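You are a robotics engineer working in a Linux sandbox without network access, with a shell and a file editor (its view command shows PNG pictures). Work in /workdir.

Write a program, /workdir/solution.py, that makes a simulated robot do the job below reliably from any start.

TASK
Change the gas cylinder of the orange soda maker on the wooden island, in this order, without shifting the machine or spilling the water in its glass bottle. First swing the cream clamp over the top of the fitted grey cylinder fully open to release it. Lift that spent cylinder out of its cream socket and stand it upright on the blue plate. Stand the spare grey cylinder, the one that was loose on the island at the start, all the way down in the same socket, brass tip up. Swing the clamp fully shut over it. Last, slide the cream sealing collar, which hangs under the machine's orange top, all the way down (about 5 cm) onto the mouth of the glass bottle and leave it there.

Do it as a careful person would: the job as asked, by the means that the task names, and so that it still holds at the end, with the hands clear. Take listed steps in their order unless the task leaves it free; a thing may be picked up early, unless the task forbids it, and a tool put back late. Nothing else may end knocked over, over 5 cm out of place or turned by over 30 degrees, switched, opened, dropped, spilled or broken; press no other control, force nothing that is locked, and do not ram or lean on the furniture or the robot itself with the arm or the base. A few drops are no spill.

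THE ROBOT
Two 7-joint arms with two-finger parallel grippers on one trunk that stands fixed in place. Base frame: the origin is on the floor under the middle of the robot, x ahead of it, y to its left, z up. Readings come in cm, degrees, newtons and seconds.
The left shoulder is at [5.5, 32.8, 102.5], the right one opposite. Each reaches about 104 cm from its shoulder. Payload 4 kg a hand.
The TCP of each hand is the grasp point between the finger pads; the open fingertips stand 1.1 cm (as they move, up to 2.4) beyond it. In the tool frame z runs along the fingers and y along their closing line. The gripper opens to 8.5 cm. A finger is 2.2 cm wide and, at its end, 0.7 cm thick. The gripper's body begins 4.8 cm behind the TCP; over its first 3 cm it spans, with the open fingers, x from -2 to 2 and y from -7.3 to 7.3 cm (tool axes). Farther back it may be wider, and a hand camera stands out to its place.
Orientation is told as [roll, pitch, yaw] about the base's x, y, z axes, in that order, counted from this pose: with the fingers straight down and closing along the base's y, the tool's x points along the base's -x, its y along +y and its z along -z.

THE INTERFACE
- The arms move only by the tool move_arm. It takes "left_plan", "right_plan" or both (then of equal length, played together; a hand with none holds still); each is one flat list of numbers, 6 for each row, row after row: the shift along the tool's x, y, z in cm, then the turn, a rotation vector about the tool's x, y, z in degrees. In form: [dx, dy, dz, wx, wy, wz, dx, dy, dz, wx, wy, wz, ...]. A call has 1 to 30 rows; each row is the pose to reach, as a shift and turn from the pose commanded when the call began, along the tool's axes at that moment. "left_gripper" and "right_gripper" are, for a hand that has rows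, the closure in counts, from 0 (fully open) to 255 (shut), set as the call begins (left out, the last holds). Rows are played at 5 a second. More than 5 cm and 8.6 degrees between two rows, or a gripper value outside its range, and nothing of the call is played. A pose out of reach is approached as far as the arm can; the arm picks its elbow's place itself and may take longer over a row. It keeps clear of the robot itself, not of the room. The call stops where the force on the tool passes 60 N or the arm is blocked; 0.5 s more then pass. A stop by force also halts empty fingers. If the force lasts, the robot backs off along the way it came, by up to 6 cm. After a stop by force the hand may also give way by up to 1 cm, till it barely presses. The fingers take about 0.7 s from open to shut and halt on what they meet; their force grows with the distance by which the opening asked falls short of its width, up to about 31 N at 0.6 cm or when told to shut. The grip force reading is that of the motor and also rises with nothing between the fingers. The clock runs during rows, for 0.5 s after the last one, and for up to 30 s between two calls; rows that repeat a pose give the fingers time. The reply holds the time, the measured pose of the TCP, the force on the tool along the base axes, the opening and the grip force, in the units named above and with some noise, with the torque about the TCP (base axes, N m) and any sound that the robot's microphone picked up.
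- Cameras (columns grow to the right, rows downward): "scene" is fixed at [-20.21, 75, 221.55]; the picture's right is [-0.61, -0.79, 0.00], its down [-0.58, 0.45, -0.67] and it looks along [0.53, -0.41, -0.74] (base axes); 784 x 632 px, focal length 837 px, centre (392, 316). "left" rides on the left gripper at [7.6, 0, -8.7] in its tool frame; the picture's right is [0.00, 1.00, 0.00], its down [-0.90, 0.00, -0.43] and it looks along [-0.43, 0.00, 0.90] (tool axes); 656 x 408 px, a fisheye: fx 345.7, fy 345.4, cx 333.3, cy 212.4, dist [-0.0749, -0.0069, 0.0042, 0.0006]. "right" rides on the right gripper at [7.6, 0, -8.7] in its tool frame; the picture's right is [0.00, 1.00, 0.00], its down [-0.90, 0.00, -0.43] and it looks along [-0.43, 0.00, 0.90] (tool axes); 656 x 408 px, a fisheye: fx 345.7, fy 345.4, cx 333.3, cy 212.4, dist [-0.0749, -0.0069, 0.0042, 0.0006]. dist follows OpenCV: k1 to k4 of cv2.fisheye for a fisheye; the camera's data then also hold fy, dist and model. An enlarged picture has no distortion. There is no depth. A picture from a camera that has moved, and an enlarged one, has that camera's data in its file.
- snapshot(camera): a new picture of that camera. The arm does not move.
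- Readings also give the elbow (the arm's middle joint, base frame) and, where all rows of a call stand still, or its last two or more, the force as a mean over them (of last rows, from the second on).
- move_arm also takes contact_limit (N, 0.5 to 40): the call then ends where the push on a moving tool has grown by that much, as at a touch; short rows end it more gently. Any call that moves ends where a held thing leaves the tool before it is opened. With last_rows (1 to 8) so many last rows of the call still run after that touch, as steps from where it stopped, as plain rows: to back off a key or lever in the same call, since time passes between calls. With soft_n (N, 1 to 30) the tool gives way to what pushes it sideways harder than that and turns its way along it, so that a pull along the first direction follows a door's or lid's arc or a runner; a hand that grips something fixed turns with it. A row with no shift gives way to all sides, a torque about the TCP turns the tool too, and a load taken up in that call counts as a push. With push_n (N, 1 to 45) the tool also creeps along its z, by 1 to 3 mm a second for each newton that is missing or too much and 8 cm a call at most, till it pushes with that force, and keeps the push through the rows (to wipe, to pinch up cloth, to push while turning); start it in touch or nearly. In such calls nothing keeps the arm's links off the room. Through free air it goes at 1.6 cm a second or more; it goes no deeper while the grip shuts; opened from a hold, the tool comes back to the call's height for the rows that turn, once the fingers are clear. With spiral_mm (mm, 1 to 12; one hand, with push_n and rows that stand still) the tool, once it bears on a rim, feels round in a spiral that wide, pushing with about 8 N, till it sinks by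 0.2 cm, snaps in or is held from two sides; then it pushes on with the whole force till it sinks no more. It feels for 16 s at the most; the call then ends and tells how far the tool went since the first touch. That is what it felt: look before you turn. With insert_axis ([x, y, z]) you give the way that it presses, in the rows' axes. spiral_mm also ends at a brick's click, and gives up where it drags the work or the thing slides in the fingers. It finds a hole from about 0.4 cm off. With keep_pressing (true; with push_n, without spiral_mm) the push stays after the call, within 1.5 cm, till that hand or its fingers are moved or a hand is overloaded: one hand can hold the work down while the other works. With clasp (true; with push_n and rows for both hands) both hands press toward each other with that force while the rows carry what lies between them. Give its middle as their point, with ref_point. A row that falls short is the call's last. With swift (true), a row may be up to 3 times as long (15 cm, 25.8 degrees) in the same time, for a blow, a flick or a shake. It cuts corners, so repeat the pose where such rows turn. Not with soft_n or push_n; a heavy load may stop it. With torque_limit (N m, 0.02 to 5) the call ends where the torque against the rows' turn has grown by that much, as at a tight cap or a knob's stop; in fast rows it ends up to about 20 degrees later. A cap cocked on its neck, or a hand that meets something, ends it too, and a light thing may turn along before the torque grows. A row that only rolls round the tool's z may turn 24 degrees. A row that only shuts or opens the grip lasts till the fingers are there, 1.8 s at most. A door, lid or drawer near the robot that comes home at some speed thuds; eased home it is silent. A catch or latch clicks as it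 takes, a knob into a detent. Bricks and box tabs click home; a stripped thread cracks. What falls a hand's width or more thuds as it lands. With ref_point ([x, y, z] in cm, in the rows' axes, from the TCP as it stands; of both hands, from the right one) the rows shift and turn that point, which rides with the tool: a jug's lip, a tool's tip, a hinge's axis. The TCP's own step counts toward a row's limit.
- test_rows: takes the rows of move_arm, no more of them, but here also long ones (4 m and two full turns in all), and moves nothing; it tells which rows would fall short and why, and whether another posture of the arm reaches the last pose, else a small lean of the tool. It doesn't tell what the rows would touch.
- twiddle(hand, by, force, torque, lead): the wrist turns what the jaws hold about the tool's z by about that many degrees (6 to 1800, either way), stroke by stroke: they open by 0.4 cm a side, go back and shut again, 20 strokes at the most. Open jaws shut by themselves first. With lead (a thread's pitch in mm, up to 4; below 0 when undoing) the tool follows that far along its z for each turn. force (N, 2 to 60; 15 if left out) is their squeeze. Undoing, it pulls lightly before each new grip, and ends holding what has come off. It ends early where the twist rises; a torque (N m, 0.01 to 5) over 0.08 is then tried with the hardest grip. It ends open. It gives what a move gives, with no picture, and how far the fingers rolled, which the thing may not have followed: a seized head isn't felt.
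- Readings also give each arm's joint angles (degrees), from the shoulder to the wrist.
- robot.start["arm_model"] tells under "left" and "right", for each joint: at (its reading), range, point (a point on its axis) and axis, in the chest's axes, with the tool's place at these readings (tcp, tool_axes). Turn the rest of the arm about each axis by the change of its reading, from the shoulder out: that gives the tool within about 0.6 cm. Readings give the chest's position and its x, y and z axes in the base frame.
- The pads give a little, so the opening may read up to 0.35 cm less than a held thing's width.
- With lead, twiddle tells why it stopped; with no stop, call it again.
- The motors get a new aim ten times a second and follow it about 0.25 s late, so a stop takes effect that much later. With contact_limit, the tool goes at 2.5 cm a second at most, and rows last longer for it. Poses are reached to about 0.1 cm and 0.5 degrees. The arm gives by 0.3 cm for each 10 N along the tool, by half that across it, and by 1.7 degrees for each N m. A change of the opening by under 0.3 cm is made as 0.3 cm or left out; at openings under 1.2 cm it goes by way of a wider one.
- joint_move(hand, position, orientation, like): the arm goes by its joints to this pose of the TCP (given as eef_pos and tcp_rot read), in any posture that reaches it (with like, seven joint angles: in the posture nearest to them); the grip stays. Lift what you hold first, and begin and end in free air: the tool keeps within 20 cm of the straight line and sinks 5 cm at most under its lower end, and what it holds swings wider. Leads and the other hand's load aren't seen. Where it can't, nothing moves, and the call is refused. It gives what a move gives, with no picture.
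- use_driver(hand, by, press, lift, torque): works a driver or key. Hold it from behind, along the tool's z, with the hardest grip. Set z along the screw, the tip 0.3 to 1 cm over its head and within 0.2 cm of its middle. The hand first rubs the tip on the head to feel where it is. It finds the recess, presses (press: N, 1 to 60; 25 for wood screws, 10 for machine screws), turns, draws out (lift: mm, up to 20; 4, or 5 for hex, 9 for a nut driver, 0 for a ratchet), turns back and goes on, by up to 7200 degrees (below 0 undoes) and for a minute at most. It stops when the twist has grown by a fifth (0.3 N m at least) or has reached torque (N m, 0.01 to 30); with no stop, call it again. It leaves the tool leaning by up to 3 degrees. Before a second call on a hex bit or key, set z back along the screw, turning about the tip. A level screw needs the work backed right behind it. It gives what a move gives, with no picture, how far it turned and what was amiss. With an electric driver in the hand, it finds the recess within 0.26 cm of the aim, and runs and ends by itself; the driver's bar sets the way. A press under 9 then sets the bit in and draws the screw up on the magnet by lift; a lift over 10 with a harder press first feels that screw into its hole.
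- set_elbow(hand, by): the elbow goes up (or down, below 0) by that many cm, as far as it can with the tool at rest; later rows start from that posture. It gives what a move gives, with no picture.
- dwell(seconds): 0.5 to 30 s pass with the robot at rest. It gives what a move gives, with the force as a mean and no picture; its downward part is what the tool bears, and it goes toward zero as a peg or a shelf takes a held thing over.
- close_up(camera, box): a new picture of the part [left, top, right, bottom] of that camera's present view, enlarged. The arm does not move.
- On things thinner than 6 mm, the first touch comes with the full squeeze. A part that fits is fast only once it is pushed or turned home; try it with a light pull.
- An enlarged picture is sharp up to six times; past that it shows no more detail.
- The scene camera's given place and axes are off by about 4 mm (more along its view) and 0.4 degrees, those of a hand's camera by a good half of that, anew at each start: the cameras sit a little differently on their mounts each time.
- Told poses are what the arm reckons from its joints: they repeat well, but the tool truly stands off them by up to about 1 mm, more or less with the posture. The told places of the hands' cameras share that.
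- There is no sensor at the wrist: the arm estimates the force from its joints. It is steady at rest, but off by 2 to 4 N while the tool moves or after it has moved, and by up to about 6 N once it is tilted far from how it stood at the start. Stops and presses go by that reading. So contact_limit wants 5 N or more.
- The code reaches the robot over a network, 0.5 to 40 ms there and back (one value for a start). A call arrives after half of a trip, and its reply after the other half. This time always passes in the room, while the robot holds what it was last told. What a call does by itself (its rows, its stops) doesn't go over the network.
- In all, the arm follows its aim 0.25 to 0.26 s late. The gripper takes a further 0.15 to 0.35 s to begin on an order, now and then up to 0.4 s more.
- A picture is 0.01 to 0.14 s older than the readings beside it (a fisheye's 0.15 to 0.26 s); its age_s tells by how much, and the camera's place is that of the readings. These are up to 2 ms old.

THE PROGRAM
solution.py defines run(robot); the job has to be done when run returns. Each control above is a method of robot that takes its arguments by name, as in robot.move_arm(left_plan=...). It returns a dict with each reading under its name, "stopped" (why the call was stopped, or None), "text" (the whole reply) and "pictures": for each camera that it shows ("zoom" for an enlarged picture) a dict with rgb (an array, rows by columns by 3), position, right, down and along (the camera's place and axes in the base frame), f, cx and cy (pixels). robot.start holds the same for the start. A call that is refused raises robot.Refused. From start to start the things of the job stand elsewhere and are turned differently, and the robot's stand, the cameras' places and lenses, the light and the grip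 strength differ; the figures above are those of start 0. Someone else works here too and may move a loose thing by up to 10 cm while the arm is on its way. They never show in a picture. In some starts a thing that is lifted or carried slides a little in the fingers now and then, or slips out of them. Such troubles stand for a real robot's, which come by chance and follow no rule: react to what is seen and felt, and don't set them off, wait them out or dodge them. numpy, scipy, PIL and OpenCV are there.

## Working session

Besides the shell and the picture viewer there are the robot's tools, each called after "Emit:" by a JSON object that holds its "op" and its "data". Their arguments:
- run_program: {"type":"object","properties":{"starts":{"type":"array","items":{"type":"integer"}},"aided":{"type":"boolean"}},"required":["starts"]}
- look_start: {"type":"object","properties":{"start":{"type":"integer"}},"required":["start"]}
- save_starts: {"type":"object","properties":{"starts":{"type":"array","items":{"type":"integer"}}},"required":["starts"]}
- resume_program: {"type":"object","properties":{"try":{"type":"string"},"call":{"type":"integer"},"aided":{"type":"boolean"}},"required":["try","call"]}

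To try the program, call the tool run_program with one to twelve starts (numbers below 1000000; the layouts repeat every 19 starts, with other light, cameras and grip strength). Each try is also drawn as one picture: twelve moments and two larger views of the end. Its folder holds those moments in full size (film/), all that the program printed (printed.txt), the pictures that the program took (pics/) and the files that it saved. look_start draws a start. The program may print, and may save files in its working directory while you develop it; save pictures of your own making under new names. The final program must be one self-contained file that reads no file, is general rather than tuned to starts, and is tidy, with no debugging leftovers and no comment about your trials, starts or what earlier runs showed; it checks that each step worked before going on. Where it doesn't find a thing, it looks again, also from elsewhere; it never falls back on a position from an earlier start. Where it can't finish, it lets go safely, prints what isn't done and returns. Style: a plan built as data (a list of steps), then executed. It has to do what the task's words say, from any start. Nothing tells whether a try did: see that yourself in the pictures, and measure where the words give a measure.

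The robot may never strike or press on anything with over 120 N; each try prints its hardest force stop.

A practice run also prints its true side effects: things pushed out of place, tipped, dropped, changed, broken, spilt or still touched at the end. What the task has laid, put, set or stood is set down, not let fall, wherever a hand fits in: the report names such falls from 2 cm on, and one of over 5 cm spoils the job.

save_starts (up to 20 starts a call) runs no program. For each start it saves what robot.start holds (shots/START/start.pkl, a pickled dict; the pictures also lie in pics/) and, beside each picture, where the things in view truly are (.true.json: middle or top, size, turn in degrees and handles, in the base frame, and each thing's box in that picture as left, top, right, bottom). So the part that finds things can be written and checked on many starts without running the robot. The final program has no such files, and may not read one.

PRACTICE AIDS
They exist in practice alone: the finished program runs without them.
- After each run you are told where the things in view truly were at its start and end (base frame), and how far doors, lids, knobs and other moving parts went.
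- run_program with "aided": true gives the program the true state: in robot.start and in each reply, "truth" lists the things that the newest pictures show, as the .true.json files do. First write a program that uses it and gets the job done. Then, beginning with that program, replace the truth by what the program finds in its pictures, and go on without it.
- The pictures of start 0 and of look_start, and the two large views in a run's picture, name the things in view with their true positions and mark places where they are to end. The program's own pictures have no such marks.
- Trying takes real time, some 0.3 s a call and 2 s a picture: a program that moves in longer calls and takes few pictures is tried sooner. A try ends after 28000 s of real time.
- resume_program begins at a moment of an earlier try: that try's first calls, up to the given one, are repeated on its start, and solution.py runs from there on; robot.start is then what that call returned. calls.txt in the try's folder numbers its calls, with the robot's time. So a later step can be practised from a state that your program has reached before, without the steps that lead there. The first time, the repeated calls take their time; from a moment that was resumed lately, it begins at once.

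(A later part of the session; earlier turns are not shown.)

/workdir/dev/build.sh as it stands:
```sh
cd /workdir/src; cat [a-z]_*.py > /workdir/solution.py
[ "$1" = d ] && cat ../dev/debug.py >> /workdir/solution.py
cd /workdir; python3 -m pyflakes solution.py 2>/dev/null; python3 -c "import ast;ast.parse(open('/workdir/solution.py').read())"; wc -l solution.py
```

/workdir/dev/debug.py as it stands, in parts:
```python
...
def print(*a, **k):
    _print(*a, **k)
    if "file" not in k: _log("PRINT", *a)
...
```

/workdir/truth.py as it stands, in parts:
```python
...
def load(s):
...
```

Emit:
{"op": "run_program", "data": {"starts": [240,241,242,243,244,245,246,228,229,230,231,238]}}

```text
start 240: the program ran to its end; ended at 444 s after 361 calls; force stops 0; side effects: none; picture: runs/032_start240/film.png
truly, at the start (base frame, cm): soda maker cylinder clamp middle [67.5, 12.5, 123.7], turned to -0.0 degrees (shut 0.0, open 100.0); soda gas cylinder middle [67.5, 12.8, 107.8], turned 0.0 degrees; side plate middle [42.2, 52.0, 92.1], turned 14.0 degrees; soda gas cylinder middle [74.1, -6.4, 106.0], turned 37.0 degrees; soda maker cylinder bay top [67.5, 12.8, 92.8], turned -180.0 degrees; soda maker sealing head middle [67.5, 26.0, 117.4], slid to 0.06 (shut 0.0, open 5.3); soda maker middle [67.5, 19.8, 107.7], turned -180.0 degrees; soda carafe middle [67.5, 25.0, 101.9], turned -135.0 degrees; soda maker gas button middle [67.5, 24.0, 124.8], slid to -0.0 (shut 0.0, open 0.3)
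truly, at the end (base frame, cm): soda maker cylinder clamp middle [67.5, 12.5, 123.7], turned to -0.0 degrees (shut 0.0, open 100.0); soda gas cylinder middle [42.3, 51.7, 106.5], turned 21.0 degrees; side plate middle [42.2, 52.0, 92.1], turned 14.0 degrees; soda gas cylinder middle [67.6, 12.8, 107.8], turned 44.0 degrees; soda maker cylinder bay top [67.5, 12.8, 92.8], turned -179.0 degrees; soda maker sealing head middle [67.4, 25.9, 112.1], slid to 5.3 (shut 0.0, open 5.3); soda maker gas button middle [67.4, 24.0, 124.8], slid to -0.0 (shut 0.0, open 0.3); soda maker middle [67.5, 19.7, 107.7], turned -179.0 degrees
truly, parts that move: soda maker cylinder clamp turns from 0 (shut) to 100 (open) degrees: -0 at the start, -0 to 100 on the way, -0 at the end; soda maker sealing head slides from 0 (shut) to 53 (open) mm: 0.6 at the start, 0.4 to 53 on the way, 53 at the end; soda maker gas button slides from 0 (shut) to 3 (open) mm: -0 at the start, -0 to -0 on the way, -0 at the end
Done: find the soda maker, the plate and the spare cylinder.
Done: swing the clamp open.
Done: stand the spent cylinder on the plate.
Trying again to stand the spare cylinder in the socket: the spare cylinder slipped or touched something.
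Done: stand the spare cylinder in the socket.
Done: swing the clamp shut.
Done: slide the collar down onto the bottle.
Done: take the hands clear.

start 241: the program ran to its end; ended at 446 s after 380 calls; force stops 0; side effects: none; picture: runs/032_start241/film.png
truly, at the start (base frame, cm): soda maker cylinder clamp middle [86.1, 25.8, 123.7], turned to -0.0 degrees (shut 0.0, open 100.0); soda gas cylinder middle [86.1, 26.1, 107.8], turned 0.0 degrees; side plate middle [67.5, 59.6, 92.1], turned 136.0 degrees; soda gas cylinder middle [79.0, 6.3, 106.0], turned -95.0 degrees; soda maker sealing head middle [86.1, 39.3, 117.4], slid to 0.06 (shut 0.0, open 5.3)
truly, at the end (base frame, cm): soda maker cylinder clamp middle [86.1, 25.8, 123.7], turned to -0.0 degrees (shut 0.0, open 100.0); soda gas cylinder middle [67.6, 59.2, 106.5], turned -7.0 degrees; side plate middle [67.5, 59.6, 92.1], turned 136.0 degrees; soda gas cylinder middle [86.2, 26.0, 107.8], turned -72.0 degrees; soda maker cylinder bay top [86.1, 26.1, 92.8], turned 180.0 degrees; soda maker sealing head middle [86.1, 39.3, 112.1], slid to 5.3 (shut 0.0, open 5.3)
truly, parts that move: soda maker cylinder clamp turns from 0 (shut) to 100 (open) degrees: -0 at the start, -0 to 100 on the way, -0 at the end; soda maker sealing head slides from 0 (shut) to 53 (open) mm: 0.6 at the start, 0.4 to 53 on the way, 53 at the end; soda maker gas button slides from 0 (shut) to 3 (open) mm: -0 at the start, -0 to -0 on the way, -0 at the end
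Done: find the soda maker, the plate and the spare cylinder.
Done: swing the clamp open.
Done: stand the spent cylinder on the plate.
Done: stand the spare cylinder in the socket.
Done: swing the clamp shut.
Done: slide the collar down onto the bottle.
Done: take the hands clear.

start 242: the program ran to its end; ended at 375 s after 339 calls; force stops 0; side effects: none; picture: runs/032_start242/film.png
truly, at the start (base frame, cm): soda maker cylinder clamp middle [63.1, 36.4, 123.7], turned to -0.0 degrees (shut 0.0, open 100.0); soda gas cylinder middle [63.1, 36.7, 107.8], turned 0.0 degrees; side plate middle [22.1, 53.2, 92.1], turned -65.0 degrees; soda gas cylinder middle [68.5, 23.3, 106.0], turned 127.0 degrees; soda maker cylinder bay top [63.1, 36.7, 92.8], turned -180.0 degrees; soda maker sealing head middle [63.1, 49.9, 117.4], slid to 0.06 (shut 0.0, open 5.3); soda maker middle [63.1, 43.7, 107.7], turned -180.0 degrees; soda maker gas button middle [63.1, 47.9, 124.8], slid to -0.0 (shut 0.0, open 0.3); soda carafe middle [63.1, 48.9, 101.9], turned -135.0 degrees
truly, at the end (base frame, cm): soda maker cylinder clamp middle [63.1, 36.4, 123.7], turned to -0.0 degrees (shut 0.0, open 100.0); soda gas cylinder middle [22.9, 52.6, 106.5], turned 66.0 degrees; side plate middle [22.1, 53.2, 92.1], turned -65.0 degrees; soda gas cylinder middle [63.2, 36.7, 107.8], turned 145.0 degrees; soda maker cylinder bay top [63.1, 36.7, 92.8], turned 180.0 degrees; soda maker sealing head middle [63.1, 49.9, 112.1], slid to 5.3 (shut 0.0, open 5.3); soda maker gas button middle [63.1, 47.9, 124.8], slid to -0.0 (shut 0.0, open 0.3); soda maker middle [63.1, 43.7, 107.7], turned 180.0 degrees
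truly, parts that move: soda maker cylinder clamp turns from 0 (shut) to 100 (open) degrees: -0 at the start, -0 to 100 on the way, -0 at the end; soda maker sealing head slides from 0 (shut) to 53 (open) mm: 0.6 at the start, 0.4 to 53 on the way, 53 at the end; soda maker gas button slides from 0 (shut) to 3 (open) mm: -0 at the start, -0 to -0 on the way, -0 at the end
Done: find the soda maker, the plate and the spare cylinder.
Done: swing the clamp open.
Done: stand the spent cylinder on the plate.
Done: stand the spare cylinder in the socket.
Done: swing the clamp shut.
Done: slide the collar down onto the bottle.
Done: take the hands clear.

start 243: the program ran to its end; ended at 387 s after 315 calls; force stops 0; side effects: none; picture: runs/032_start243/film.png
truly, at the start (base frame, cm): soda maker cylinder clamp middle [83.9, 35.1, 123.7], turned to -0.0 degrees (shut 0.0, open 100.0); soda gas cylinder middle [83.9, 35.4, 107.8], turned 0.0 degrees; side plate middle [47.4, 77.4, 92.1], turned -92.0 degrees; soda gas cylinder middle [83.0, 10.2, 106.0], turned 36.0 degrees; soda maker cylinder bay top [83.9, 35.4, 92.8], turned -180.0 degrees; soda maker sealing head middle [83.9, 48.5, 117.4], slid to 0.06 (shut 0.0, open 5.3)
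truly, at the end (base frame, cm): soda maker cylinder clamp middle [83.9, 35.1, 123.7], turned to -0.0 degrees (shut 0.0, open 100.0); soda gas cylinder middle [47.5, 77.8, 106.5], turned 16.0 degrees; side plate middle [47.4, 77.4, 92.1], turned -92.0 degrees; soda gas cylinder middle [83.8, 35.4, 107.8], turned 57.0 degrees; soda maker cylinder bay top [83.9, 35.4, 92.8], turned 180.0 degrees; soda maker sealing head middle [83.9, 48.5, 112.1], slid to 5.3 (shut 0.0, open 5.3); soda maker gas button middle [83.9, 46.6, 124.8], slid to -0.0 (shut 0.0, open 0.3)
truly, parts that move: soda maker cylinder clamp turns from 0 (shut) to 100 (open) degrees: -0 at the start, -0 to 100 on the way, -0 at the end; soda maker sealing head slides from 0 (shut) to 53 (open) mm: 0.6 at the start, 0.4 to 53 on the way, 53 at the end; soda maker gas button slides from 0 (shut) to 3 (open) mm: -0 at the start, -0 to -0 on the way, -0 at the end
Done: find the soda maker, the plate and the spare cylinder.
Done: swing the clamp open.
Done: stand the spent cylinder on the plate.
Done: stand the spare cylinder in the socket.
Done: swing the clamp shut.
Done: slide the collar down onto the bottle.
Done: take the hands clear.

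start 244: the program ran to its end; ended at 451 s after 360 calls; force stops 0; side effects: none; picture: runs/032_start244/film.png
truly, at the start (base frame, cm): soda maker cylinder clamp middle [65.3, 10.3, 123.7], turned to -0.0 degrees (shut 0.0, open 100.0); soda gas cylinder middle [65.3, 10.6, 107.8], turned 0.0 degrees; side plate middle [35.9, 42.3, 92.1], turned 4.0 degrees; soda gas cylinder middle [80.0, -9.6, 106.0], turned 13.0 degrees; soda maker cylinder bay top [65.3, 10.6, 92.8], turned -180.0 degrees; soda maker sealing head middle [65.3, 23.8, 117.4], slid to 0.06 (shut 0.0, open 5.3); soda maker middle [65.3, 17.6, 107.7], turned -180.0 degrees; soda carafe middle [65.3, 22.8, 101.9], turned -135.0 degrees; soda maker gas button middle [65.3, 21.8, 124.8], slid to -0.0 (shut 0.0, open 0.3)
truly, at the end (base frame, cm): soda maker cylinder clamp middle [65.3, 10.3, 123.7], turned to -0.0 degrees (shut 0.0, open 100.0); soda gas cylinder middle [36.0, 42.4, 106.5], turned -24.0 degrees; side plate middle [35.9, 42.3, 92.1], turned 4.0 degrees; soda gas cylinder middle [65.2, 10.6, 107.8], turned 26.0 degrees; soda maker cylinder bay top [65.3, 10.6, 92.8], turned 180.0 degrees; soda maker sealing head middle [65.3, 23.8, 112.1], slid to 5.3 (shut 0.0, open 5.3); soda maker gas button middle [65.3, 21.8, 124.8], slid to -0.0 (shut 0.0, open 0.3); soda maker middle [65.3, 17.6, 107.7], turned 180.0 degrees
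truly, parts that move: soda maker cylinder clamp turns from 0 (shut) to 100 (open) degrees: -0 at the start, -0 to 100 on the way, -0 at the end; soda maker sealing head slides from 0 (shut) to 53 (open) mm: 0.6 at the start, 0.4 to 53 on the way, 53 at the end; soda maker gas button slides from 0 (shut) to 3 (open) mm: -0 at the start, -0 to -0 on the way, -0 at the end
Done: find the soda maker, the plate and the spare cylinder.
Done: swing the clamp open.
Done: stand the spent cylinder on the plate.
Trying again to stand the spare cylinder in the socket: the spare cylinder slipped or touched something.
Done: stand the spare cylinder in the socket.
Done: swing the clamp shut.
Done: slide the collar down onto the bottle.
Done: take the hands clear.

start 245: the program ran to its end; ended at 401 s after 333 calls; force stops 0; side effects: none; picture: runs/032_start245/film.png
truly, at the start (base frame, cm): soda maker cylinder clamp middle [78.1, 19.7, 123.7], turned to -0.0 degrees (shut 0.0, open 100.0); soda gas cylinder middle [78.1, 20.0, 107.8], turned 0.0 degrees; side plate middle [39.7, 51.3, 92.1], turned 77.0 degrees; soda gas cylinder middle [81.8, -11.1, 106.0], turned -84.0 degrees; soda maker cylinder bay top [78.1, 20.0, 92.8], turned -180.0 degrees; soda maker sealing head middle [78.1, 33.2, 117.4], slid to 0.06 (shut 0.0, open 5.3); soda maker middle [78.1, 27.0, 107.7], turned -180.0 degrees; soda maker gas button middle [78.1, 31.2, 124.8], slid to -0.0 (shut 0.0, open 0.3); soda carafe middle [78.1, 32.2, 101.9], turned -135.0 degrees
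truly, at the end (base frame, cm): soda maker cylinder clamp middle [78.1, 19.7, 123.7], turned to -0.0 degrees (shut 0.0, open 100.0); soda gas cylinder middle [39.9, 51.7, 106.5], turned 35.0 degrees; side plate middle [39.7, 51.3, 92.1], turned 77.0 degrees; soda gas cylinder middle [78.1, 20.1, 107.8], turned -18.0 degrees; soda maker cylinder bay top [78.1, 20.0, 92.8], turned 180.0 degrees; soda maker sealing head middle [78.1, 33.2, 112.1], slid to 5.3 (shut 0.0, open 5.3); soda maker gas button middle [78.1, 31.2, 124.8], slid to -0.0 (shut 0.0, open 0.3)
truly, parts that move: soda maker cylinder clamp turns from 0 (shut) to 100 (open) degrees: -0 at the start, -0 to 100 on the way, -0 at the end; soda maker sealing head slides from 0 (shut) to 53 (open) mm: 0.6 at the start, 0.4 to 53 on the way, 53 at the end; soda maker gas button slides from 0 (shut) to 3 (open) mm: -0 at the start, -0 to -0 on the way, -0 at the end
Done: find the soda maker, the plate and the spare cylinder.
Done: swing the clamp open.
Done: stand the spent cylinder on the plate.
Done: stand the spare cylinder in the socket.
Done: swing the clamp shut.
Done: slide the collar down onto the bottle.
Done: take the hands clear.

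start 246: the program ran to its end; ended at 397 s after 345 calls; force stops 0; side effects: none; picture: runs/032_start246/film.png
truly, at the start (base frame, cm): soda maker cylinder clamp middle [70.5, 27.3, 123.7], turned to -0.0 degrees (shut 0.0, open 100.0); soda gas cylinder middle [70.5, 27.6, 107.8], turned 0.0 degrees; side plate middle [33.5, 50.8, 92.1], turned -67.0 degrees; soda gas cylinder middle [73.9, -3.6, 106.0], turned 114.0 degrees; soda maker cylinder bay top [70.5, 27.6, 92.8], turned -180.0 degrees; soda maker sealing head middle [70.5, 40.8, 117.4], slid to 0.06 (shut 0.0, open 5.3); soda maker middle [70.5, 34.6, 107.7], turned -180.0 degrees; soda maker gas button middle [70.5, 38.8, 124.8], slid to -0.0 (shut 0.0, open 0.3); soda carafe middle [70.5, 39.8, 101.9], turned -135.0 degrees
truly, at the end (base frame, cm): soda maker cylinder clamp middle [70.5, 27.3, 123.7], turned to -0.0 degrees (shut 0.0, open 100.0); soda gas cylinder middle [33.6, 51.0, 106.5], turned 23.0 degrees; side plate middle [33.5, 50.8, 92.1], turned -67.0 degrees; soda gas cylinder middle [70.6, 27.6, 107.8], turned 162.0 degrees; soda maker cylinder bay top [70.5, 27.6, 92.8], turned -180.0 degrees; soda maker sealing head middle [70.5, 40.8, 112.1], slid to 5.3 (shut 0.0, open 5.3); soda maker gas button middle [70.5, 38.8, 124.8], slid to -0.0 (shut 0.0, open 0.3); soda maker middle [70.5, 34.6, 107.7], turned -180.0 degrees
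truly, parts that move: soda maker cylinder clamp turns from 0 (shut) to 100 (open) degrees: -0 at the start, -0 to 100 on the way, -0 at the end; soda maker sealing head slides from 0 (shut) to 53 (open) mm: 0.6 at the start, 0.4 to 53 on the way, 53 at the end; soda maker gas button slides from 0 (shut) to 3 (open) mm: -0 at the start, -0 to -0 on the way, -0 at the end
Done: find the soda maker, the plate and the spare cylinder.
Done: swing the clamp open.
Done: stand the spent cylinder on the plate.
Done: stand the spare cylinder in the socket.
Done: swing the clamp shut.
Done: slide the collar down onto the bottle.
Done: take the hands clear.

start 228: the program ran to its end; ended at 377 s after 312 calls; force stops 0; side effects: none; picture: runs/032_start228/film.png
truly, at the start (base frame, cm): soda maker cylinder clamp middle [83.2, 28.3, 123.7], turned to -0.0 degrees (shut 0.0, open 100.0); soda gas cylinder middle [83.2, 28.6, 107.8], turned 0.0 degrees; side plate middle [40.4, 32.0, 92.1], turned 9.0 degrees; soda gas cylinder middle [75.7, 2.4, 106.0], turned -161.0 degrees; soda maker cylinder bay top [83.2, 28.6, 92.8], turned -180.0 degrees; soda maker sealing head middle [83.2, 41.8, 117.4], slid to 0.06 (shut 0.0, open 5.3)
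truly, at the end (base frame, cm): soda maker cylinder clamp middle [83.2, 28.3, 123.7], turned to -0.0 degrees (shut 0.0, open 100.0); soda gas cylinder middle [40.2, 32.1, 106.5], turned 38.0 degrees; side plate middle [40.4, 32.0, 92.1], turned 9.0 degrees; soda gas cylinder middle [83.3, 28.5, 107.8], turned -143.0 degrees; soda maker cylinder bay top [83.2, 28.6, 92.8], turned 180.0 degrees; soda maker sealing head middle [83.2, 41.8, 112.1], slid to 5.3 (shut 0.0, open 5.3); soda maker gas button middle [83.2, 39.8, 124.8], slid to -0.0 (shut 0.0, open 0.3)
truly, parts that move: soda maker cylinder clamp turns from 0 (shut) to 100 (open) degrees: -0 at the start, -0 to 100 on the way, -0 at the end; soda maker sealing head slides from 0 (shut) to 53 (open) mm: 0.6 at the start, 0.4 to 53 on the way, 53 at the end; soda maker gas button slides from 0 (shut) to 3 (open) mm: -0 at the start, -0 to -0 on the way, -0 at the end
Done: find the soda maker, the plate and the spare cylinder.
Done: swing the clamp open.
Done: stand the spent cylinder on the plate.
Done: stand the spare cylinder in the socket.
Done: swing the clamp shut.
Done: slide the collar down onto the bottle.
Done: take the hands clear.

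start 229: the program ran to its end; ended at 421 s after 344 calls; force stops 0; side effects: none; picture: runs/032_start229/film.png
truly, at the start (base frame, cm): soda maker cylinder clamp middle [71.4, 19.3, 123.7], turned to -0.0 degrees (shut 0.0, open 100.0); soda gas cylinder middle [71.4, 19.6, 107.8], turned 0.0 degrees; side plate middle [30.8, 49.7, 92.1], turned 75.0 degrees; soda gas cylinder middle [76.8, -8.6, 106.0], turned -50.0 degrees; soda maker cylinder bay top [71.4, 19.6, 92.8], turned -180.0 degrees; soda maker sealing head middle [71.4, 32.8, 117.4], slid to 0.06 (shut 0.0, open 5.3); soda maker middle [71.4, 26.6, 107.7], turned -180.0 degrees; soda maker gas button middle [71.4, 30.8, 124.8], slid to -0.0 (shut 0.0, open 0.3); soda carafe middle [71.4, 31.8, 101.9], turned -135.0 degrees
truly, at the end (base frame, cm): soda maker cylinder clamp middle [71.4, 19.3, 123.7], turned to -0.0 degrees (shut 0.0, open 100.0); soda gas cylinder middle [30.3, 50.2, 106.5], turned 6.0 degrees; side plate middle [30.8, 49.7, 92.1], turned 75.0 degrees; soda gas cylinder middle [71.5, 19.6, 107.8], turned -45.0 degrees; soda maker cylinder bay top [71.4, 19.6, 92.8], turned 180.0 degrees; soda maker sealing head middle [71.4, 32.8, 112.1], slid to 5.3 (shut 0.0, open 5.3); soda maker gas button middle [71.4, 30.8, 124.8], slid to -0.0 (shut 0.0, open 0.3); soda maker middle [71.4, 26.6, 107.7], turned 180.0 degrees
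truly, parts that move: soda maker cylinder clamp turns from 0 (shut) to 100 (open) degrees: -0 at the start, -0 to 100 on the way, -0 at the end; soda maker sealing head slides from 0 (shut) to 53 (open) mm: 0.6 at the start, 0.4 to 53 on the way, 53 at the end; soda maker gas button slides from 0 (shut) to 3 (open) mm: -0 at the start, -0 to -0 on the way, -0 at the end
Done: find the soda maker, the plate and the spare cylinder.
Done: swing the clamp open.
Done: stand the spent cylinder on the plate.
Trying again to stand the spare cylinder in the socket: the spare cylinder slipped or touched something.
Done: stand the spare cylinder in the socket.
Done: swing the clamp shut.
Done: slide the collar down onto the bottle.
Done: take the hands clear.

start 230: the program ran to its end; ended at 435 s after 355 calls; force stops 0; side effects: none; picture: runs/032_start230/film.png
truly, at the start (base frame, cm): soda maker cylinder clamp middle [64.2, -25.1, 123.7], turned to -0.0 degrees (shut 0.0, open 100.0); soda gas cylinder middle [64.4, -24.9, 107.8], turned -45.0 degrees; side plate middle [57.7, 22.8, 92.1], turned -97.0 degrees; soda gas cylinder middle [49.1, -52.4, 106.0], turned 132.0 degrees; soda maker cylinder bay top [64.4, -24.9, 92.8], turned 135.0 degrees; soda maker sealing head middle [73.7, -15.6, 117.4], slid to 0.06 (shut 0.0, open 5.3); soda maker middle [69.3, -20.0, 107.7], turned 135.0 degrees; soda maker gas button middle [72.3, -17.0, 124.8], slid to -0.0 (shut 0.0, open 0.3); soda carafe middle [73.0, -16.3, 101.9], turned 180.0 degrees
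truly, at the end (base frame, cm): soda maker cylinder clamp middle [64.2, -25.1, 123.7], turned to -0.0 degrees (shut 0.0, open 100.0); soda gas cylinder middle [57.8, 22.7, 106.5], turned -13.0 degrees; side plate middle [57.7, 22.8, 92.1], turned -97.0 degrees; soda gas cylinder middle [64.4, -24.9, 107.8], turned 132.0 degrees; soda maker cylinder bay top [64.4, -24.9, 92.8], turned 135.0 degrees; soda maker sealing head middle [73.7, -15.6, 112.1], slid to 5.3 (shut 0.0, open 5.3); soda maker gas button middle [72.3, -17.0, 124.8], slid to -0.0 (shut 0.0, open 0.3)
truly, parts that move: soda maker cylinder clamp turns from 0 (shut) to 100 (open) degrees: -0 at the start, -0 to 100 on the way, -0 at the end; soda maker sealing head slides from 0 (shut) to 53 (open) mm: 0.6 at the start, 0.4 to 53 on the way, 53 at the end; soda maker gas button slides from 0 (shut) to 3 (open) mm: -0 at the start, -0 to -0 on the way, -0 at the end
Done: find the soda maker, the plate and the spare cylinder.
Done: swing the clamp open.
Done: stand the spent cylinder on the plate.
Done: stand the spare cylinder in the socket.
Done: swing the clamp shut.
Done: slide the collar down onto the bottle.
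Done: take the hands clear.

start 231: the program ran to its end; ended at 470 s after 397 calls; force stops 0; side effects: none; picture: runs/032_start231/film.png
truly, at the start (base frame, cm): soda maker cylinder clamp middle [71.7, 33.2, 123.7], turned to -0.0 degrees (shut 0.0, open 100.0); soda gas cylinder middle [71.7, 33.5, 107.8], turned 0.0 degrees; side plate middle [38.4, 49.4, 92.1], turned -160.0 degrees; soda gas cylinder middle [65.7, 13.9, 106.0], turned -160.0 degrees; soda maker cylinder bay top [71.7, 33.5, 92.8], turned -180.0 degrees; soda maker sealing head middle [71.7, 46.6, 117.4], slid to 0.06 (shut 0.0, open 5.3); soda maker middle [71.7, 40.4, 107.7], turned -180.0 degrees; soda maker gas button middle [71.7, 44.7, 124.8], slid to -0.0 (shut 0.0, open 0.3); soda carafe middle [71.7, 45.7, 101.9], turned -135.0 degrees
truly, at the end (base frame, cm): soda maker cylinder clamp middle [71.7, 33.2, 123.7], turned to -0.0 degrees (shut 0.0, open 100.0); soda gas cylinder middle [38.5, 49.0, 106.5], turned 6.0 degrees; side plate middle [38.4, 49.4, 92.1], turned -160.0 degrees; soda gas cylinder middle [71.8, 33.4, 107.8], turned -136.0 degrees; soda maker cylinder bay top [71.7, 33.5, 92.8], turned 180.0 degrees; soda maker sealing head middle [71.7, 46.6, 112.1], slid to 5.3 (shut 0.0, open 5.3); soda maker gas button middle [71.7, 44.7, 124.8], slid to -0.0 (shut 0.0, open 0.3); soda maker middle [71.7, 40.4, 107.7], turned 180.0 degrees
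truly, parts that move: soda maker cylinder clamp turns from 0 (shut) to 100 (open) degrees: -0 at the start, -0 to 100 on the way, -0 at the end; soda maker sealing head slides from 0 (shut) to 53 (open) mm: 0.6 at the start, 0.4 to 53 on the way, 53 at the end; soda maker gas button slides from 0 (shut) to 3 (open) mm: -0 at the start, -0 to -0 on the way, -0 at the end
Done: find the soda maker, the plate and the spare cylinder.
Done: swing the clamp open.
Done: stand the spent cylinder on the plate.
Done: stand the spare cylinder in the socket.
Done: swing the clamp shut.
Done: slide the collar down onto the bottle.
Done: take the hands clear.

start 238: the program ran to its end; ended at 407 s after 319 calls; force stops 0; side effects: none; picture: runs/032_start238/film.png
truly, at the start (base frame, cm): soda maker cylinder clamp middle [75.5, 15.2, 123.7], turned to -0.0 degrees (shut 0.0, open 100.0); soda gas cylinder middle [75.5, 15.5, 107.8], turned 0.0 degrees; side plate middle [34.9, 33.2, 92.1], turned 118.0 degrees; soda gas cylinder middle [74.1, -10.0, 106.0], turned 67.0 degrees; soda maker cylinder bay top [75.5, 15.5, 92.8], turned -180.0 degrees; soda maker sealing head middle [75.5, 28.7, 117.4], slid to 0.06 (shut 0.0, open 5.3); soda maker middle [75.5, 22.5, 107.7], turned -180.0 degrees; soda maker gas button middle [75.5, 26.7, 124.8], slid to -0.0 (shut 0.0, open 0.3); soda carafe middle [75.5, 27.7, 101.9], turned -135.0 degrees
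truly, at the end (base frame, cm): soda maker cylinder clamp middle [75.5, 15.2, 123.7], turned to -0.0 degrees (shut 0.0, open 100.0); soda gas cylinder middle [35.1, 32.7, 106.5], turned 1.0 degrees; side plate middle [34.9, 33.2, 92.1], turned 118.0 degrees; soda gas cylinder middle [75.5, 15.6, 107.8], turned 66.0 degrees; soda maker cylinder bay top [75.5, 15.5, 92.8], turned 180.0 degrees; soda maker sealing head middle [75.5, 28.7, 112.1], slid to 5.3 (shut 0.0, open 5.3); soda maker gas button middle [75.5, 26.7, 124.8], slid to -0.0 (shut 0.0, open 0.3)
truly, parts that move: soda maker cylinder clamp turns from 0 (shut) to 100 (open) degrees: -0 at the start, -0 to 100 on the way, -0 at the end; soda maker sealing head slides from 0 (shut) to 53 (open) mm: 0.6 at the start, 0.4 to 53 on the way, 53 at the end; soda maker gas button slides from 0 (shut) to 3 (open) mm: -0 at the start, -0 to -0 on the way, -0 at the end
Done: find the soda maker, the plate and the spare cylinder.
Done: swing the clamp open.
Done: stand the spent cylinder on the plate.
Done: stand the spare cylinder in the socket.
Done: swing the clamp shut.
Done: slide the collar down onto the bottle.
Done: take the hands clear.
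```

View /workdir/runs/032_start240/film.png

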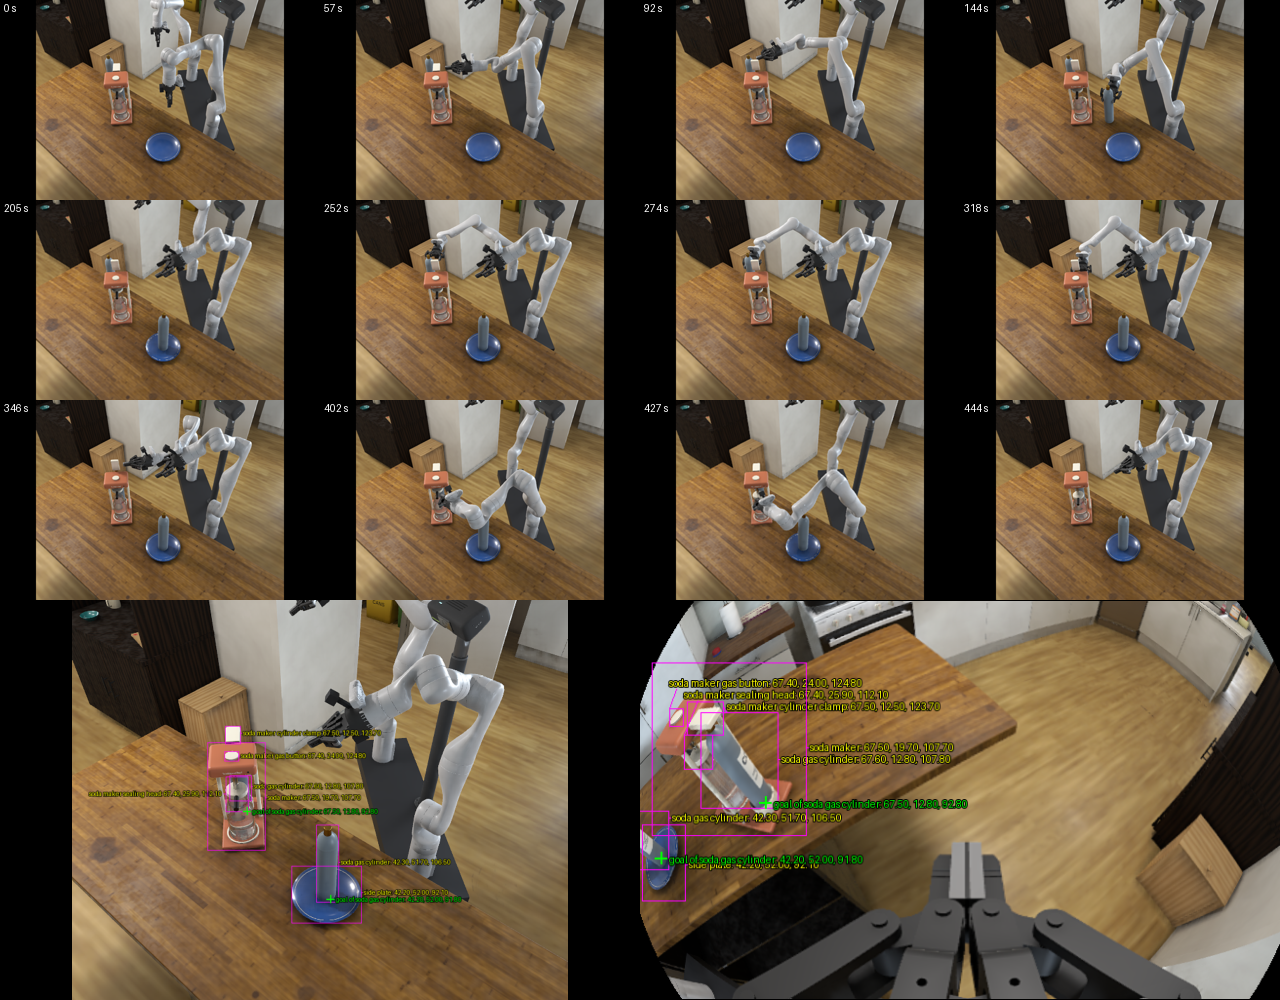

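```bash
cd /workdir && ls runs/032_start240 && head -c 1500 runs/032_start240/calls.txt && ls runs/032_start240/pics | head -20; cat dev/debug.py; cat dev/lg.sh
```

```text
calls.txt
film
film.png
pics
printed.txt
solution.py
1 2.0 s move_arm
2 4.0 s move_arm
3 7.8 s joint_move
4 11.6 s joint_move
5 15.5 s joint_move
6 17.1 s joint_move
7 18.7 s joint_move
8 20.2 s joint_move
9 21.7 s joint_move
10 23.3 s joint_move
11 24.7 s joint_move
12 26.3 s joint_move
13 26.4 s snapshot
14 27.4 s dwell
15 27.5 s snapshot
16 28.5 s dwell
17 28.6 s snapshot
18 33.4 s move_arm
19 35.3 s joint_move
20 37.2 s joint_move
21 38.2 s dwell
22 38.3 s snapshot
23 38.3 s snapshot
24 40.4 s joint_move
25 41.4 s dwell
26 41.4 s snapshot
27 41.5 s snapshot
28 43.6 s joint_move
29 44.6 s dwell
30 44.6 s snapshot
31 44.7 s snapshot
32 46.9 s joint_move
33 48.0 s dwell
34 48.0 s snapshot
35 48.0 s snapshot
36 49.6 s joint_move
37 50.7 s dwell
38 50.7 s snapshot
39 50.8 s snapshot
40 52.4 s joint_move
41 53.5 s dwell
42 53.5 s snapshot
43 53.5 s snapshot
44 55.9 s move_arm
45 56.9 s dwell
46 56.9 s snapshot
47 57.0 s snapshot
48 60.5 s move_arm
49 67.1 s move_arm
50 68.4 s move_arm
51 70.9 s move_arm
52 72.0 s dwell
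53 72.0 s snapshot
54 72.4 s snapshot
55 82.2 s dwell
56 82.2 s snapshot
57 82.2 s snapshot
58 83.6 s joint_move
59 84.7 s dwell
60 84.7 s snapshot
61 84.8 s snapshot
62 86.1 s joint_move
63 87.2 s dwell
64 87.2 s snapshot
65 87.2 s snapshot
66 88.6 s joint_move
67 89.7 s dwell
68 89.7 s snapshot
69 89.8 s snapshot
70 91.2 s joint_move
71 92.2 s dwell
72 92.2 s snapshot
73 92.3 s snapshot
74 93.7 s joint_move
75 94.7 s dwell
76 94.8 s snapshot
77 94.8 s snapshot
78 96.5 s joint_move
79 97.5 s dwell
80 97.5 s snapsh000_left.json
000_left.png
000_right.json
000_right.png
000_scene.json
000_scene.png
016_scene.json
016_scene.png
018_left.json
018_left.png
020_right.json
020_right.png
026_left.json
026_left.png
027_scene.json
027_scene.png
030_left.json
030_left.png
031_scene.json
031_scene.png


# ======== development logging
import time as _time, traceback as _tb, sys as _sys
np.set_printoptions(precision=2, suppress=True, linewidth=200)
_LIMIT = 900
_LOG = open("log.txt", "w"); _S = {"t": 0.0, "n": 0, "truth": None}
def _log(*a):
    print(f"[{_S['n']:3d} {_S['t']:6.1f}]", *a, file=_LOG, flush=True)
def _r(t):
    return "(" + " ".join(f"{v:.2f}" for v in t.__dict__.values() if isinstance(v, (int, float, np.floating))) + ")"
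def _tr():
    out = []
    for t in _S["truth"] or []:
        n = t["name"]
        if "gas cyl" in n and "bay" not in n: out.append(f"cyl{t['centre']}/{t.get('tilt')}")
        elif "clamp" in n: out.append(f"clamp {t.get('now')}")
        elif "head" in n: out.append(f"collar {t.get('now')}")
        elif "bay" in n: out.append(f"bay{t['top']}")
        elif "plate" in n: out.append(f"plate{t['centre']}")
    return " ".join(out)
class _Robot:
    def __init__(s, robot): s._r = robot; s.start = robot.start; s.Refused = robot.Refused
    def __getattr__(s, name):
        def call(**k):
            _S["n"] += 1
            if _S["n"] > _LIMIT: raise RuntimeError("call limit")
            try: d = getattr(s._r, name)(**k)
            except s.Refused as e: _log(name, "REFUSED", e); raise
            _S["t"] = d.get("time", _S["t"]); _S["truth"] = d.get("truth", _S["truth"])
            if name == "snapshot": _log("  snap", k["camera"], _tr() if k["camera"] != "scene" else ""); return d
            h = k.get("hand") or ("left" if "left_plan" in k else "right" if "right_plan" in k else _S.get("h", "left")); _S["h"] = h
            extra = [l[:150] for l in d["text"].split("\n") if not l.startswith(("left_", "right_", "chest", "time", "left joints", "right joints"))]
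            lim = {a: b for a, b in k.items() if a.endswith(("gripper", "limit", "by"))}
            _log(name, h[0], len(k.get(h + "_plan", [])) // 6 or "", lim or "", d[h + "_eef_pos"], d[h + "_tcp_rot"], "F", d[h + "_ft_force"], "gap", d[h + "_finger_gap"], "q", np.round(d[h + "_joint angles"]).astype(int), extra or "")
            return d
        return call
def _wrap(owner, name, show):
    old = owner[name] if isinstance(owner, dict) else getattr(owner, name)
    def new(*a, **k):
        t = _time.process_time(); res = old(*a, **k); _log("   ", name, show(res, *a, **k), f"{_time.process_time() - t:.1f}s"); return res
    if isinstance(owner, dict): owner[name] = new
    else: setattr(owner, name, new)
def _f(f): return f"{_r(f.thing)} {f.hits}/{f.misses} d{f.distance:.0f}" if f else "None"
_wrap(World, "find", lambda res, w, name, *a: f"{name} {_f(res)}")
_wrap(globals(), "seek", lambda res, p, thing, *a: f"{type(thing).__name__} {_f(res)}")
_wrap(globals(), "gauge", lambda res, *a: _r(res) if res else None)
_wrap(globals(), "plan_push", lambda res, sp, *a: f"{sp.model.shoulder[1]:.0f} merit {res[0]:.2f} z {res[1][:, 2]} q {res[2].round()}")
_wrap(globals(), "plan_transfer", lambda w, *a: f"{a[1]} {w.chart.hand.side} sw {w.chart.swivel} cost {w.cost:.0f} {w.feet[0]} {w.yaws[0]:.0f} > {w.feet[-1]} {w.yaws[-1]:.0f} room {w.chart.room(w.feet, w.yaws).min():.1f} tq {w.chart.hand.model.shoulder_torque(w.chart.postures(w.feet, w.yaws), 12).max():.1f} final {w.final}" if w.chart else "None")
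_wrap(Space, "route", lambda res, *a: len(res))
_wrap(Grip, "check", lambda res, g, **k: f"hold {_r(g.hold)} last {_S.get('see')} foot {g.hold.place} unloaded {g.unloaded}")
_wrap(World, "align_scene_camera", lambda res, w, p: w.scene_correction)
_see = Grip.see
def _see2(g, p):
    res = _see(g, p); _S["see"] = f"{_r(res.thing)} {res.hits}/{res.misses} ref {_r(g.seen)}"; return res
Grip.see = _see2
_print = print
def print(*a, **k):
    _print(*a, **k)
    if "file" not in k: _log("PRINT", *a)
_run = run
def run(robot):
    try: _run(_Robot(robot))
    except Exception: _log(_tb.format_exc()); _print(_tb.format_exc()[-600:])
    _print("calls", _S["n"], "t", _S["t"])
# usage: lg.sh rundir from to [all]
awk -v a=$2 -v b=$3 '{n=substr($0,2,index($0," ")>4?index($0," ")-2:3)+0} n>=a&&n<=b' /workdir/runs/$1/log.txt | grep -v "snap scene" | { [ -z "$4" ] && grep -v -E "dwell|find |snap |seek Cylinder None" || cat; } | cut -c1-${W:-250}
```

```bash
cd /workdir && sh dev/build.sh d
```

```text
1741 solution.py
```

Emit:
{"op": "run_program", "data": {"starts": [240,244,229], "aided": true}}

```text
start 240: the program ran to its end; ended at 416 s after 334 calls; force stops 0; side effects: none; picture: runs/033_start240/film.png
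truly, at the start (base frame, cm): soda maker cylinder clamp middle [67.5, 12.5, 123.7], turned to -0.0 degrees (shut 0.0, open 100.0); soda gas cylinder middle [67.5, 12.8, 107.8], turned 0.0 degrees; side plate middle [42.2, 52.0, 92.1], turned 14.0 degrees; soda gas cylinder middle [74.1, -6.4, 106.0], turned 37.0 degrees; soda maker cylinder bay top [67.5, 12.8, 92.8], turned -180.0 degrees; soda maker sealing head middle [67.5, 26.0, 117.4], slid to 0.06 (shut 0.0, open 5.3); soda maker middle [67.5, 19.8, 107.7], turned -180.0 degrees; soda carafe middle [67.5, 25.0, 101.9], turned -135.0 degrees; soda maker gas button middle [67.5, 24.0, 124.8], slid to -0.0 (shut 0.0, open 0.3)
truly, at the end (base frame, cm): soda maker cylinder clamp middle [67.7, 12.4, 123.7], turned to -0.0 degrees (shut 0.0, open 100.0); soda gas cylinder middle [42.4, 51.7, 106.5], turned 21.0 degrees; side plate middle [42.2, 52.0, 92.1], turned 14.0 degrees; soda gas cylinder middle [67.7, 12.7, 107.8], turned 58.0 degrees; soda maker cylinder bay top [67.7, 12.7, 92.8], turned -178.0 degrees; soda maker sealing head middle [67.2, 25.8, 112.1], slid to 5.3 (shut 0.0, open 5.3); soda maker gas button middle [67.3, 23.9, 124.8], slid to -0.0 (shut 0.0, open 0.3); soda maker middle [67.4, 19.6, 107.7], turned -178.0 degrees
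truly, parts that move: soda maker cylinder clamp turns from 0 (shut) to 100 (open) degrees: -0 at the start, -0 to 100 on the way, -0 at the end; soda maker sealing head slides from 0 (shut) to 53 (open) mm: 0.6 at the start, 0.4 to 53 on the way, 53 at the end; soda maker gas button slides from 0 (shut) to 3 (open) mm: -0 at the start, -0 to -0 on the way, -0 at the end
Done: find the soda maker, the plate and the spare cylinder.
Done: swing the clamp open.
Done: stand the spent cylinder on the plate.
Done: stand the spare cylinder in the socket.
Done: swing the clamp shut.
Done: slide the collar down onto the bottle.
Done: take the hands clear.
calls 334 t 416.0

start 244: the program ran to its end; ended at 419 s after 336 calls; force stops 0; side effects: none; picture: runs/033_start244/film.png
truly, at the start (base frame, cm): soda maker cylinder clamp middle [65.3, 10.3, 123.7], turned to -0.0 degrees (shut 0.0, open 100.0); soda gas cylinder middle [65.3, 10.6, 107.8], turned 0.0 degrees; side plate middle [35.9, 42.3, 92.1], turned 4.0 degrees; soda gas cylinder middle [80.0, -9.6, 106.0], turned 13.0 degrees; soda maker cylinder bay top [65.3, 10.6, 92.8], turned -180.0 degrees; soda maker sealing head middle [65.3, 23.8, 117.4], slid to 0.06 (shut 0.0, open 5.3); soda maker middle [65.3, 17.6, 107.7], turned -180.0 degrees; soda carafe middle [65.3, 22.8, 101.9], turned -135.0 degrees; soda maker gas button middle [65.3, 21.8, 124.8], slid to -0.0 (shut 0.0, open 0.3)
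truly, at the end (base frame, cm): soda maker cylinder clamp middle [65.3, 10.3, 123.7], turned to -0.0 degrees (shut 0.0, open 100.0); soda gas cylinder middle [35.8, 42.3, 106.5], turned -29.0 degrees; side plate middle [35.9, 42.3, 92.1], turned 4.0 degrees; soda gas cylinder middle [65.3, 10.7, 107.8], turned 31.0 degrees; soda maker cylinder bay top [65.3, 10.6, 92.8], turned -180.0 degrees; soda maker sealing head middle [65.3, 23.8, 112.1], slid to 5.3 (shut 0.0, open 5.3); soda maker gas button middle [65.3, 21.8, 124.8], slid to -0.0 (shut 0.0, open 0.3); soda maker middle [65.3, 17.6, 107.7], turned -180.0 degrees
truly, parts that move: soda maker cylinder clamp turns from 0 (shut) to 100 (open) degrees: -0 at the start, -0 to 100 on the way, -0 at the end; soda maker sealing head slides from 0 (shut) to 53 (open) mm: 0.6 at the start, 0.4 to 53 on the way, 53 at the end; soda maker gas button slides from 0 (shut) to 3 (open) mm: -0 at the start, -0 to -0 on the way, -0 at the end
Done: find the soda maker, the plate and the spare cylinder.
Done: swing the clamp open.
Done: stand the spent cylinder on the plate.
Done: stand the spare cylinder in the socket.
Done: swing the clamp shut.
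Done: slide the collar down onto the bottle.
Done: take the hands clear.
calls 336 t 419.1

start 229: the program ran to its end; ended at 419 s after 341 calls; force stops 0; side effects: none; picture: runs/033_start229/film.png
truly, at the start (base frame, cm): soda maker cylinder clamp middle [71.4, 19.3, 123.7], turned to -0.0 degrees (shut 0.0, open 100.0); soda gas cylinder middle [71.4, 19.6, 107.8], turned 0.0 degrees; side plate middle [30.8, 49.7, 92.1], turned 75.0 degrees; soda gas cylinder middle [76.8, -8.6, 106.0], turned -50.0 degrees; soda maker cylinder bay top [71.4, 19.6, 92.8], turned -180.0 degrees; soda maker sealing head middle [71.4, 32.8, 117.4], slid to 0.06 (shut 0.0, open 5.3); soda maker middle [71.4, 26.6, 107.7], turned -180.0 degrees; soda maker gas button middle [71.4, 30.8, 124.8], slid to -0.0 (shut 0.0, open 0.3); soda carafe middle [71.4, 31.8, 101.9], turned -135.0 degrees
truly, at the end (base frame, cm): soda maker cylinder clamp middle [71.4, 19.3, 123.7], turned to -0.0 degrees (shut 0.0, open 100.0); soda gas cylinder middle [30.2, 50.1, 106.5], turned 5.0 degrees; side plate middle [30.8, 49.7, 92.1], turned 75.0 degrees; soda gas cylinder middle [71.4, 19.6, 107.8], turned -45.0 degrees; soda maker cylinder bay top [71.4, 19.6, 92.8], turned 180.0 degrees; soda maker sealing head middle [71.4, 32.8, 112.1], slid to 5.3 (shut 0.0, open 5.3); soda maker gas button middle [71.4, 30.8, 124.8], slid to -0.0 (shut 0.0, open 0.3); soda maker middle [71.4, 26.6, 107.7], turned 180.0 degrees
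truly, parts that move: soda maker cylinder clamp turns from 0 (shut) to 100 (open) degrees: -0 at the start, -0 to 100 on the way, -0 at the end; soda maker sealing head slides from 0 (shut) to 53 (open) mm: 0.6 at the start, 0.4 to 53 on the way, 53 at the end; soda maker gas button slides from 0 (shut) to 3 (open) mm: -0 at the start, -0 to -0 on the way, -0 at the end
Done: find the soda maker, the plate and the spare cylinder.
Done: swing the clamp open.
Done: stand the spent cylinder on the plate.
Done: stand the spare cylinder in the socket.
Done: swing the clamp shut.
Done: slide the collar down onto the bottle.
Done: take the hands clear.
calls 341 t 418.8
```

```bash
cd /workdir && grep -n -o -E "^\[[ 0-9.]+\]|bay\[[^]]*\]" runs/033_start240/log.txt | awk -F: '{ if ($2 ~ /^bay/) { if ($2!=last) print t, $2; last=$2 } else t=$2 }'; grep -n -E "plan_transfer|plan_push|PRINT" runs/033_start240/log.txt | cut -c1-220
```

```text
[ 15   27.5] bay[67.5, 12.8, 92.8]
24:[ 17   28.6] PRINT Done: find the soda maker, the plate and the spare cylinder.
25:[ 17   28.6]     plan_push 33 merit 2.66 z [1.   0.01 0.  ] q [ 51.  13.   0. 123. -60. -64.  37.] 0.2s
26:[ 17   28.6]     plan_push -33 merit 2.64 z [1.   0.01 0.  ] q [ 65.  29.  -0.  96. -74. -69.  52.] 0.1s
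85:[ 51   71.4] PRINT Done: swing the clamp open.
86:[ 51   71.4]     plan_transfer spent left sw 30.0 cost 182 [67.78 12.99 96.8 ] 60 > [42.7 52.  94.1] 78 room 1.2 tq 31.1 final True 4.1s
87:[ 51   71.4]     plan_transfer spent left sw 30.0 cost 182 [67.78 12.99 96.8 ] 60 > [42.7 52.  94.1] 78 room 1.2 tq 31.1 final True 4.2s
169:[ 94  116.5]     plan_transfer spent left sw 30.0 cost 146 [67.44 13.19 96.8 ] 60 > [42.7 52.  94.1] 78 room 1.2 tq 30.9 final True 0.8s
272:[144  177.7] PRINT Done: stand the spent cylinder on the plate.
273:[144  177.7]     plan_transfer spare right sw 55.0 cost 81 [74.3  -5.87 92.5 ] 78 > [67.39 13.22 96.8 ] 90 room 1.2 tq 31.4 final True 3.9s
366:[193  236.3]     plan_transfer spare right sw 55.0 cost 82 [74.32 -6.   92.5 ] 78 > [67.39 13.22 96.8 ] 90 room 1.4 tq 31.4 final True 0.6s
431:[231  287.1] PRINT Done: stand the spare cylinder in the socket.
432:[231  287.1]     plan_push 33 merit 4.11 z [0.99 0.17 0.  ] q [ 44.  -1.   0. 117. -72. -58.  59.] 0.1s
433:[231  287.1]     plan_push -33 merit 4.11 z [0.99 0.17 0.  ] q [  67.   29.   -0.   77.  100.   58. -109.] 0.1s
501:[278  346.1] PRINT Done: swing the clamp shut.
502:[278  346.1]     plan_push 33 merit 2.84 z [ 0.47 -0.82 -0.34] q [-38.  33.   0.  62. -69.  96.  97.] 0.7s
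503:[278  346.1]     plan_push -33 merit -inf z [0.99 0.17 0.  ] q [ 70.  48.  -0.  60. -80. -62.  69.] 0.1s
566:[325  407.8] PRINT Done: slide the collar down onto the bottle.
584:[334  416.0] PRINT Done: take the hands clear.
```

```bash
cd /workdir && for s in 240 244 229; do echo == $s; python3 - <<E
import json,glob,numpy as np
for f in sorted(glob.glob('runs/032_start$s/pics/*_right.json')+glob.glob('runs/032_start$s/pics/*_left.json')):
    d=json.load(open(f)); n=int(f.split('/')[-1][:3])
    if 170<n<290: print(f.split('/')[-1][:5], np.round(d['position'],1), end=' | ')
print()
E
done
```

```text
== 240
173_l [ 58.1  53.8 129.1] | 188_r [ 77.3 -30.9 125.7] | 194_r [ 70.4 -24.2 117.5] | 198_r [ 71.3 -20.  117.5] | 202_r [ 72.6 -14.6 117.5] | 206_r [ 72.5 -14.6 117.5] | 209_r [ 72.4 -14.5 119.2] | 212_r [ 72.4 -14.5 119.2] | 216_r [ 70.4 -24.3 118.9] | 219_r [ 70.4 -24.3 118.9] | 224_r [ 70.4 -24.4 117.5] | 228_r [ 71.4 -20.  117.6] | 232_r [ 72.6 -14.6 117.5] | 236_r [ 72.4 -14.6 117.5] | 239_r [ 72.6 -14.6 119. ] | 243_r [ 68.3  -8.3 119.1] | 247_r [ 67.   -1.4 123.3] | 251_r [ 67.    4.5 123.2] | 254_r [ 67.    4.5 123.2] | 265_r [ 66.7   4.4 119.3] | 268_r [ 66.7   4.4 119.3] | 272_r [ 65.6  -5.5 119. ] | 276_r [ 65.6  -5.5 119. ] | 282_r [ 78.9  -1.7 125.7] | 286_r [ 74.9   1.4 134.4] | 
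== 244
171_r [ 36.2   4.2 136.4] | 177_r [ 65.1 -30.3 132. ] | 182_r [ 72.5 -26.9 117.5] | 186_r [ 74.  -22.5 117.5] | 190_r [ 76.3 -17.6 117.5] | 194_r [ 76.4 -17.6 117.5] | 197_r [ 76.4 -17.6 119. ] | 201_r [ 73.  -12.5 119.1] | 205_r [ 72.5 -11.9 119.2] | 208_r [ 72.5 -11.9 119.2] | 212_r [ 70.8 -21.8 118.9] | 215_r [ 70.8 -21.8 118.9] | 220_r [ 72.  -22.  117.6] | 224_r [ 72.3 -17.6 117.5] | 228_r [ 73.  -11.9 117.5] | 232_r [ 73.  -12.  117.6] | 235_r [ 73. -12. 119.] | 239_r [ 68.   -6.8 122.8] | 243_r [ 64.2   1.9 123.4] | 246_r [ 64.2   1.9 123.4] | 256_r [ 64.1   2.  119.4] | 260_r [ 64.    2.  119.4] | 264_r [ 63.   -7.9 119.1] | 278_l [ 51.1  21.8 153.5] | 282_l [ 49.8  16.3 150.6] | 286_l [ 46.1  12.  146.5] | 
== 229
174_r [ 56.5  -7.9 122.8] | 178_r [ 58.4 -20.2 117.4] | 182_r [ 67.4 -24.8 116.1] | 187_r [ 71.4 -26.8 117.5] | 191_r [ 72.  -22.6 117.5] | 195_r [ 73.7 -17.4 117.6] | 199_r [ 73.8 -17.5 117.6] | 202_r [ 73.8 -17.4 119.1] | 206_r [ 72.2  -9.2 119. ] | 210_r [ 69.4  -1.3 120.3] | 214_r [ 69.2   0.2 122.3] | 217_r [ 69.2   0.2 122.3] | 221_r [ 69.2   8.1 123.4] | 225_r [ 69.2  11.  123.5] | 228_r [ 69.2  11.  123.5] | 241_r [ 69.6  10.5 119.4] | 245_r [ 69.6  10.5 119.4] | 250_r [ 67.6   0.7 118.9] | 263_l [ 51.3  36.9 151.9] | 267_l [ 53.6  34.7 149.5] | 271_l [ 53.7  32.3 145.8] | 275_l [ 53.3  28.1 141.7] | 279_l [ 51.3  23.9 138.1] | 283_l [ 55.1  24.7 138. ] | 
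```

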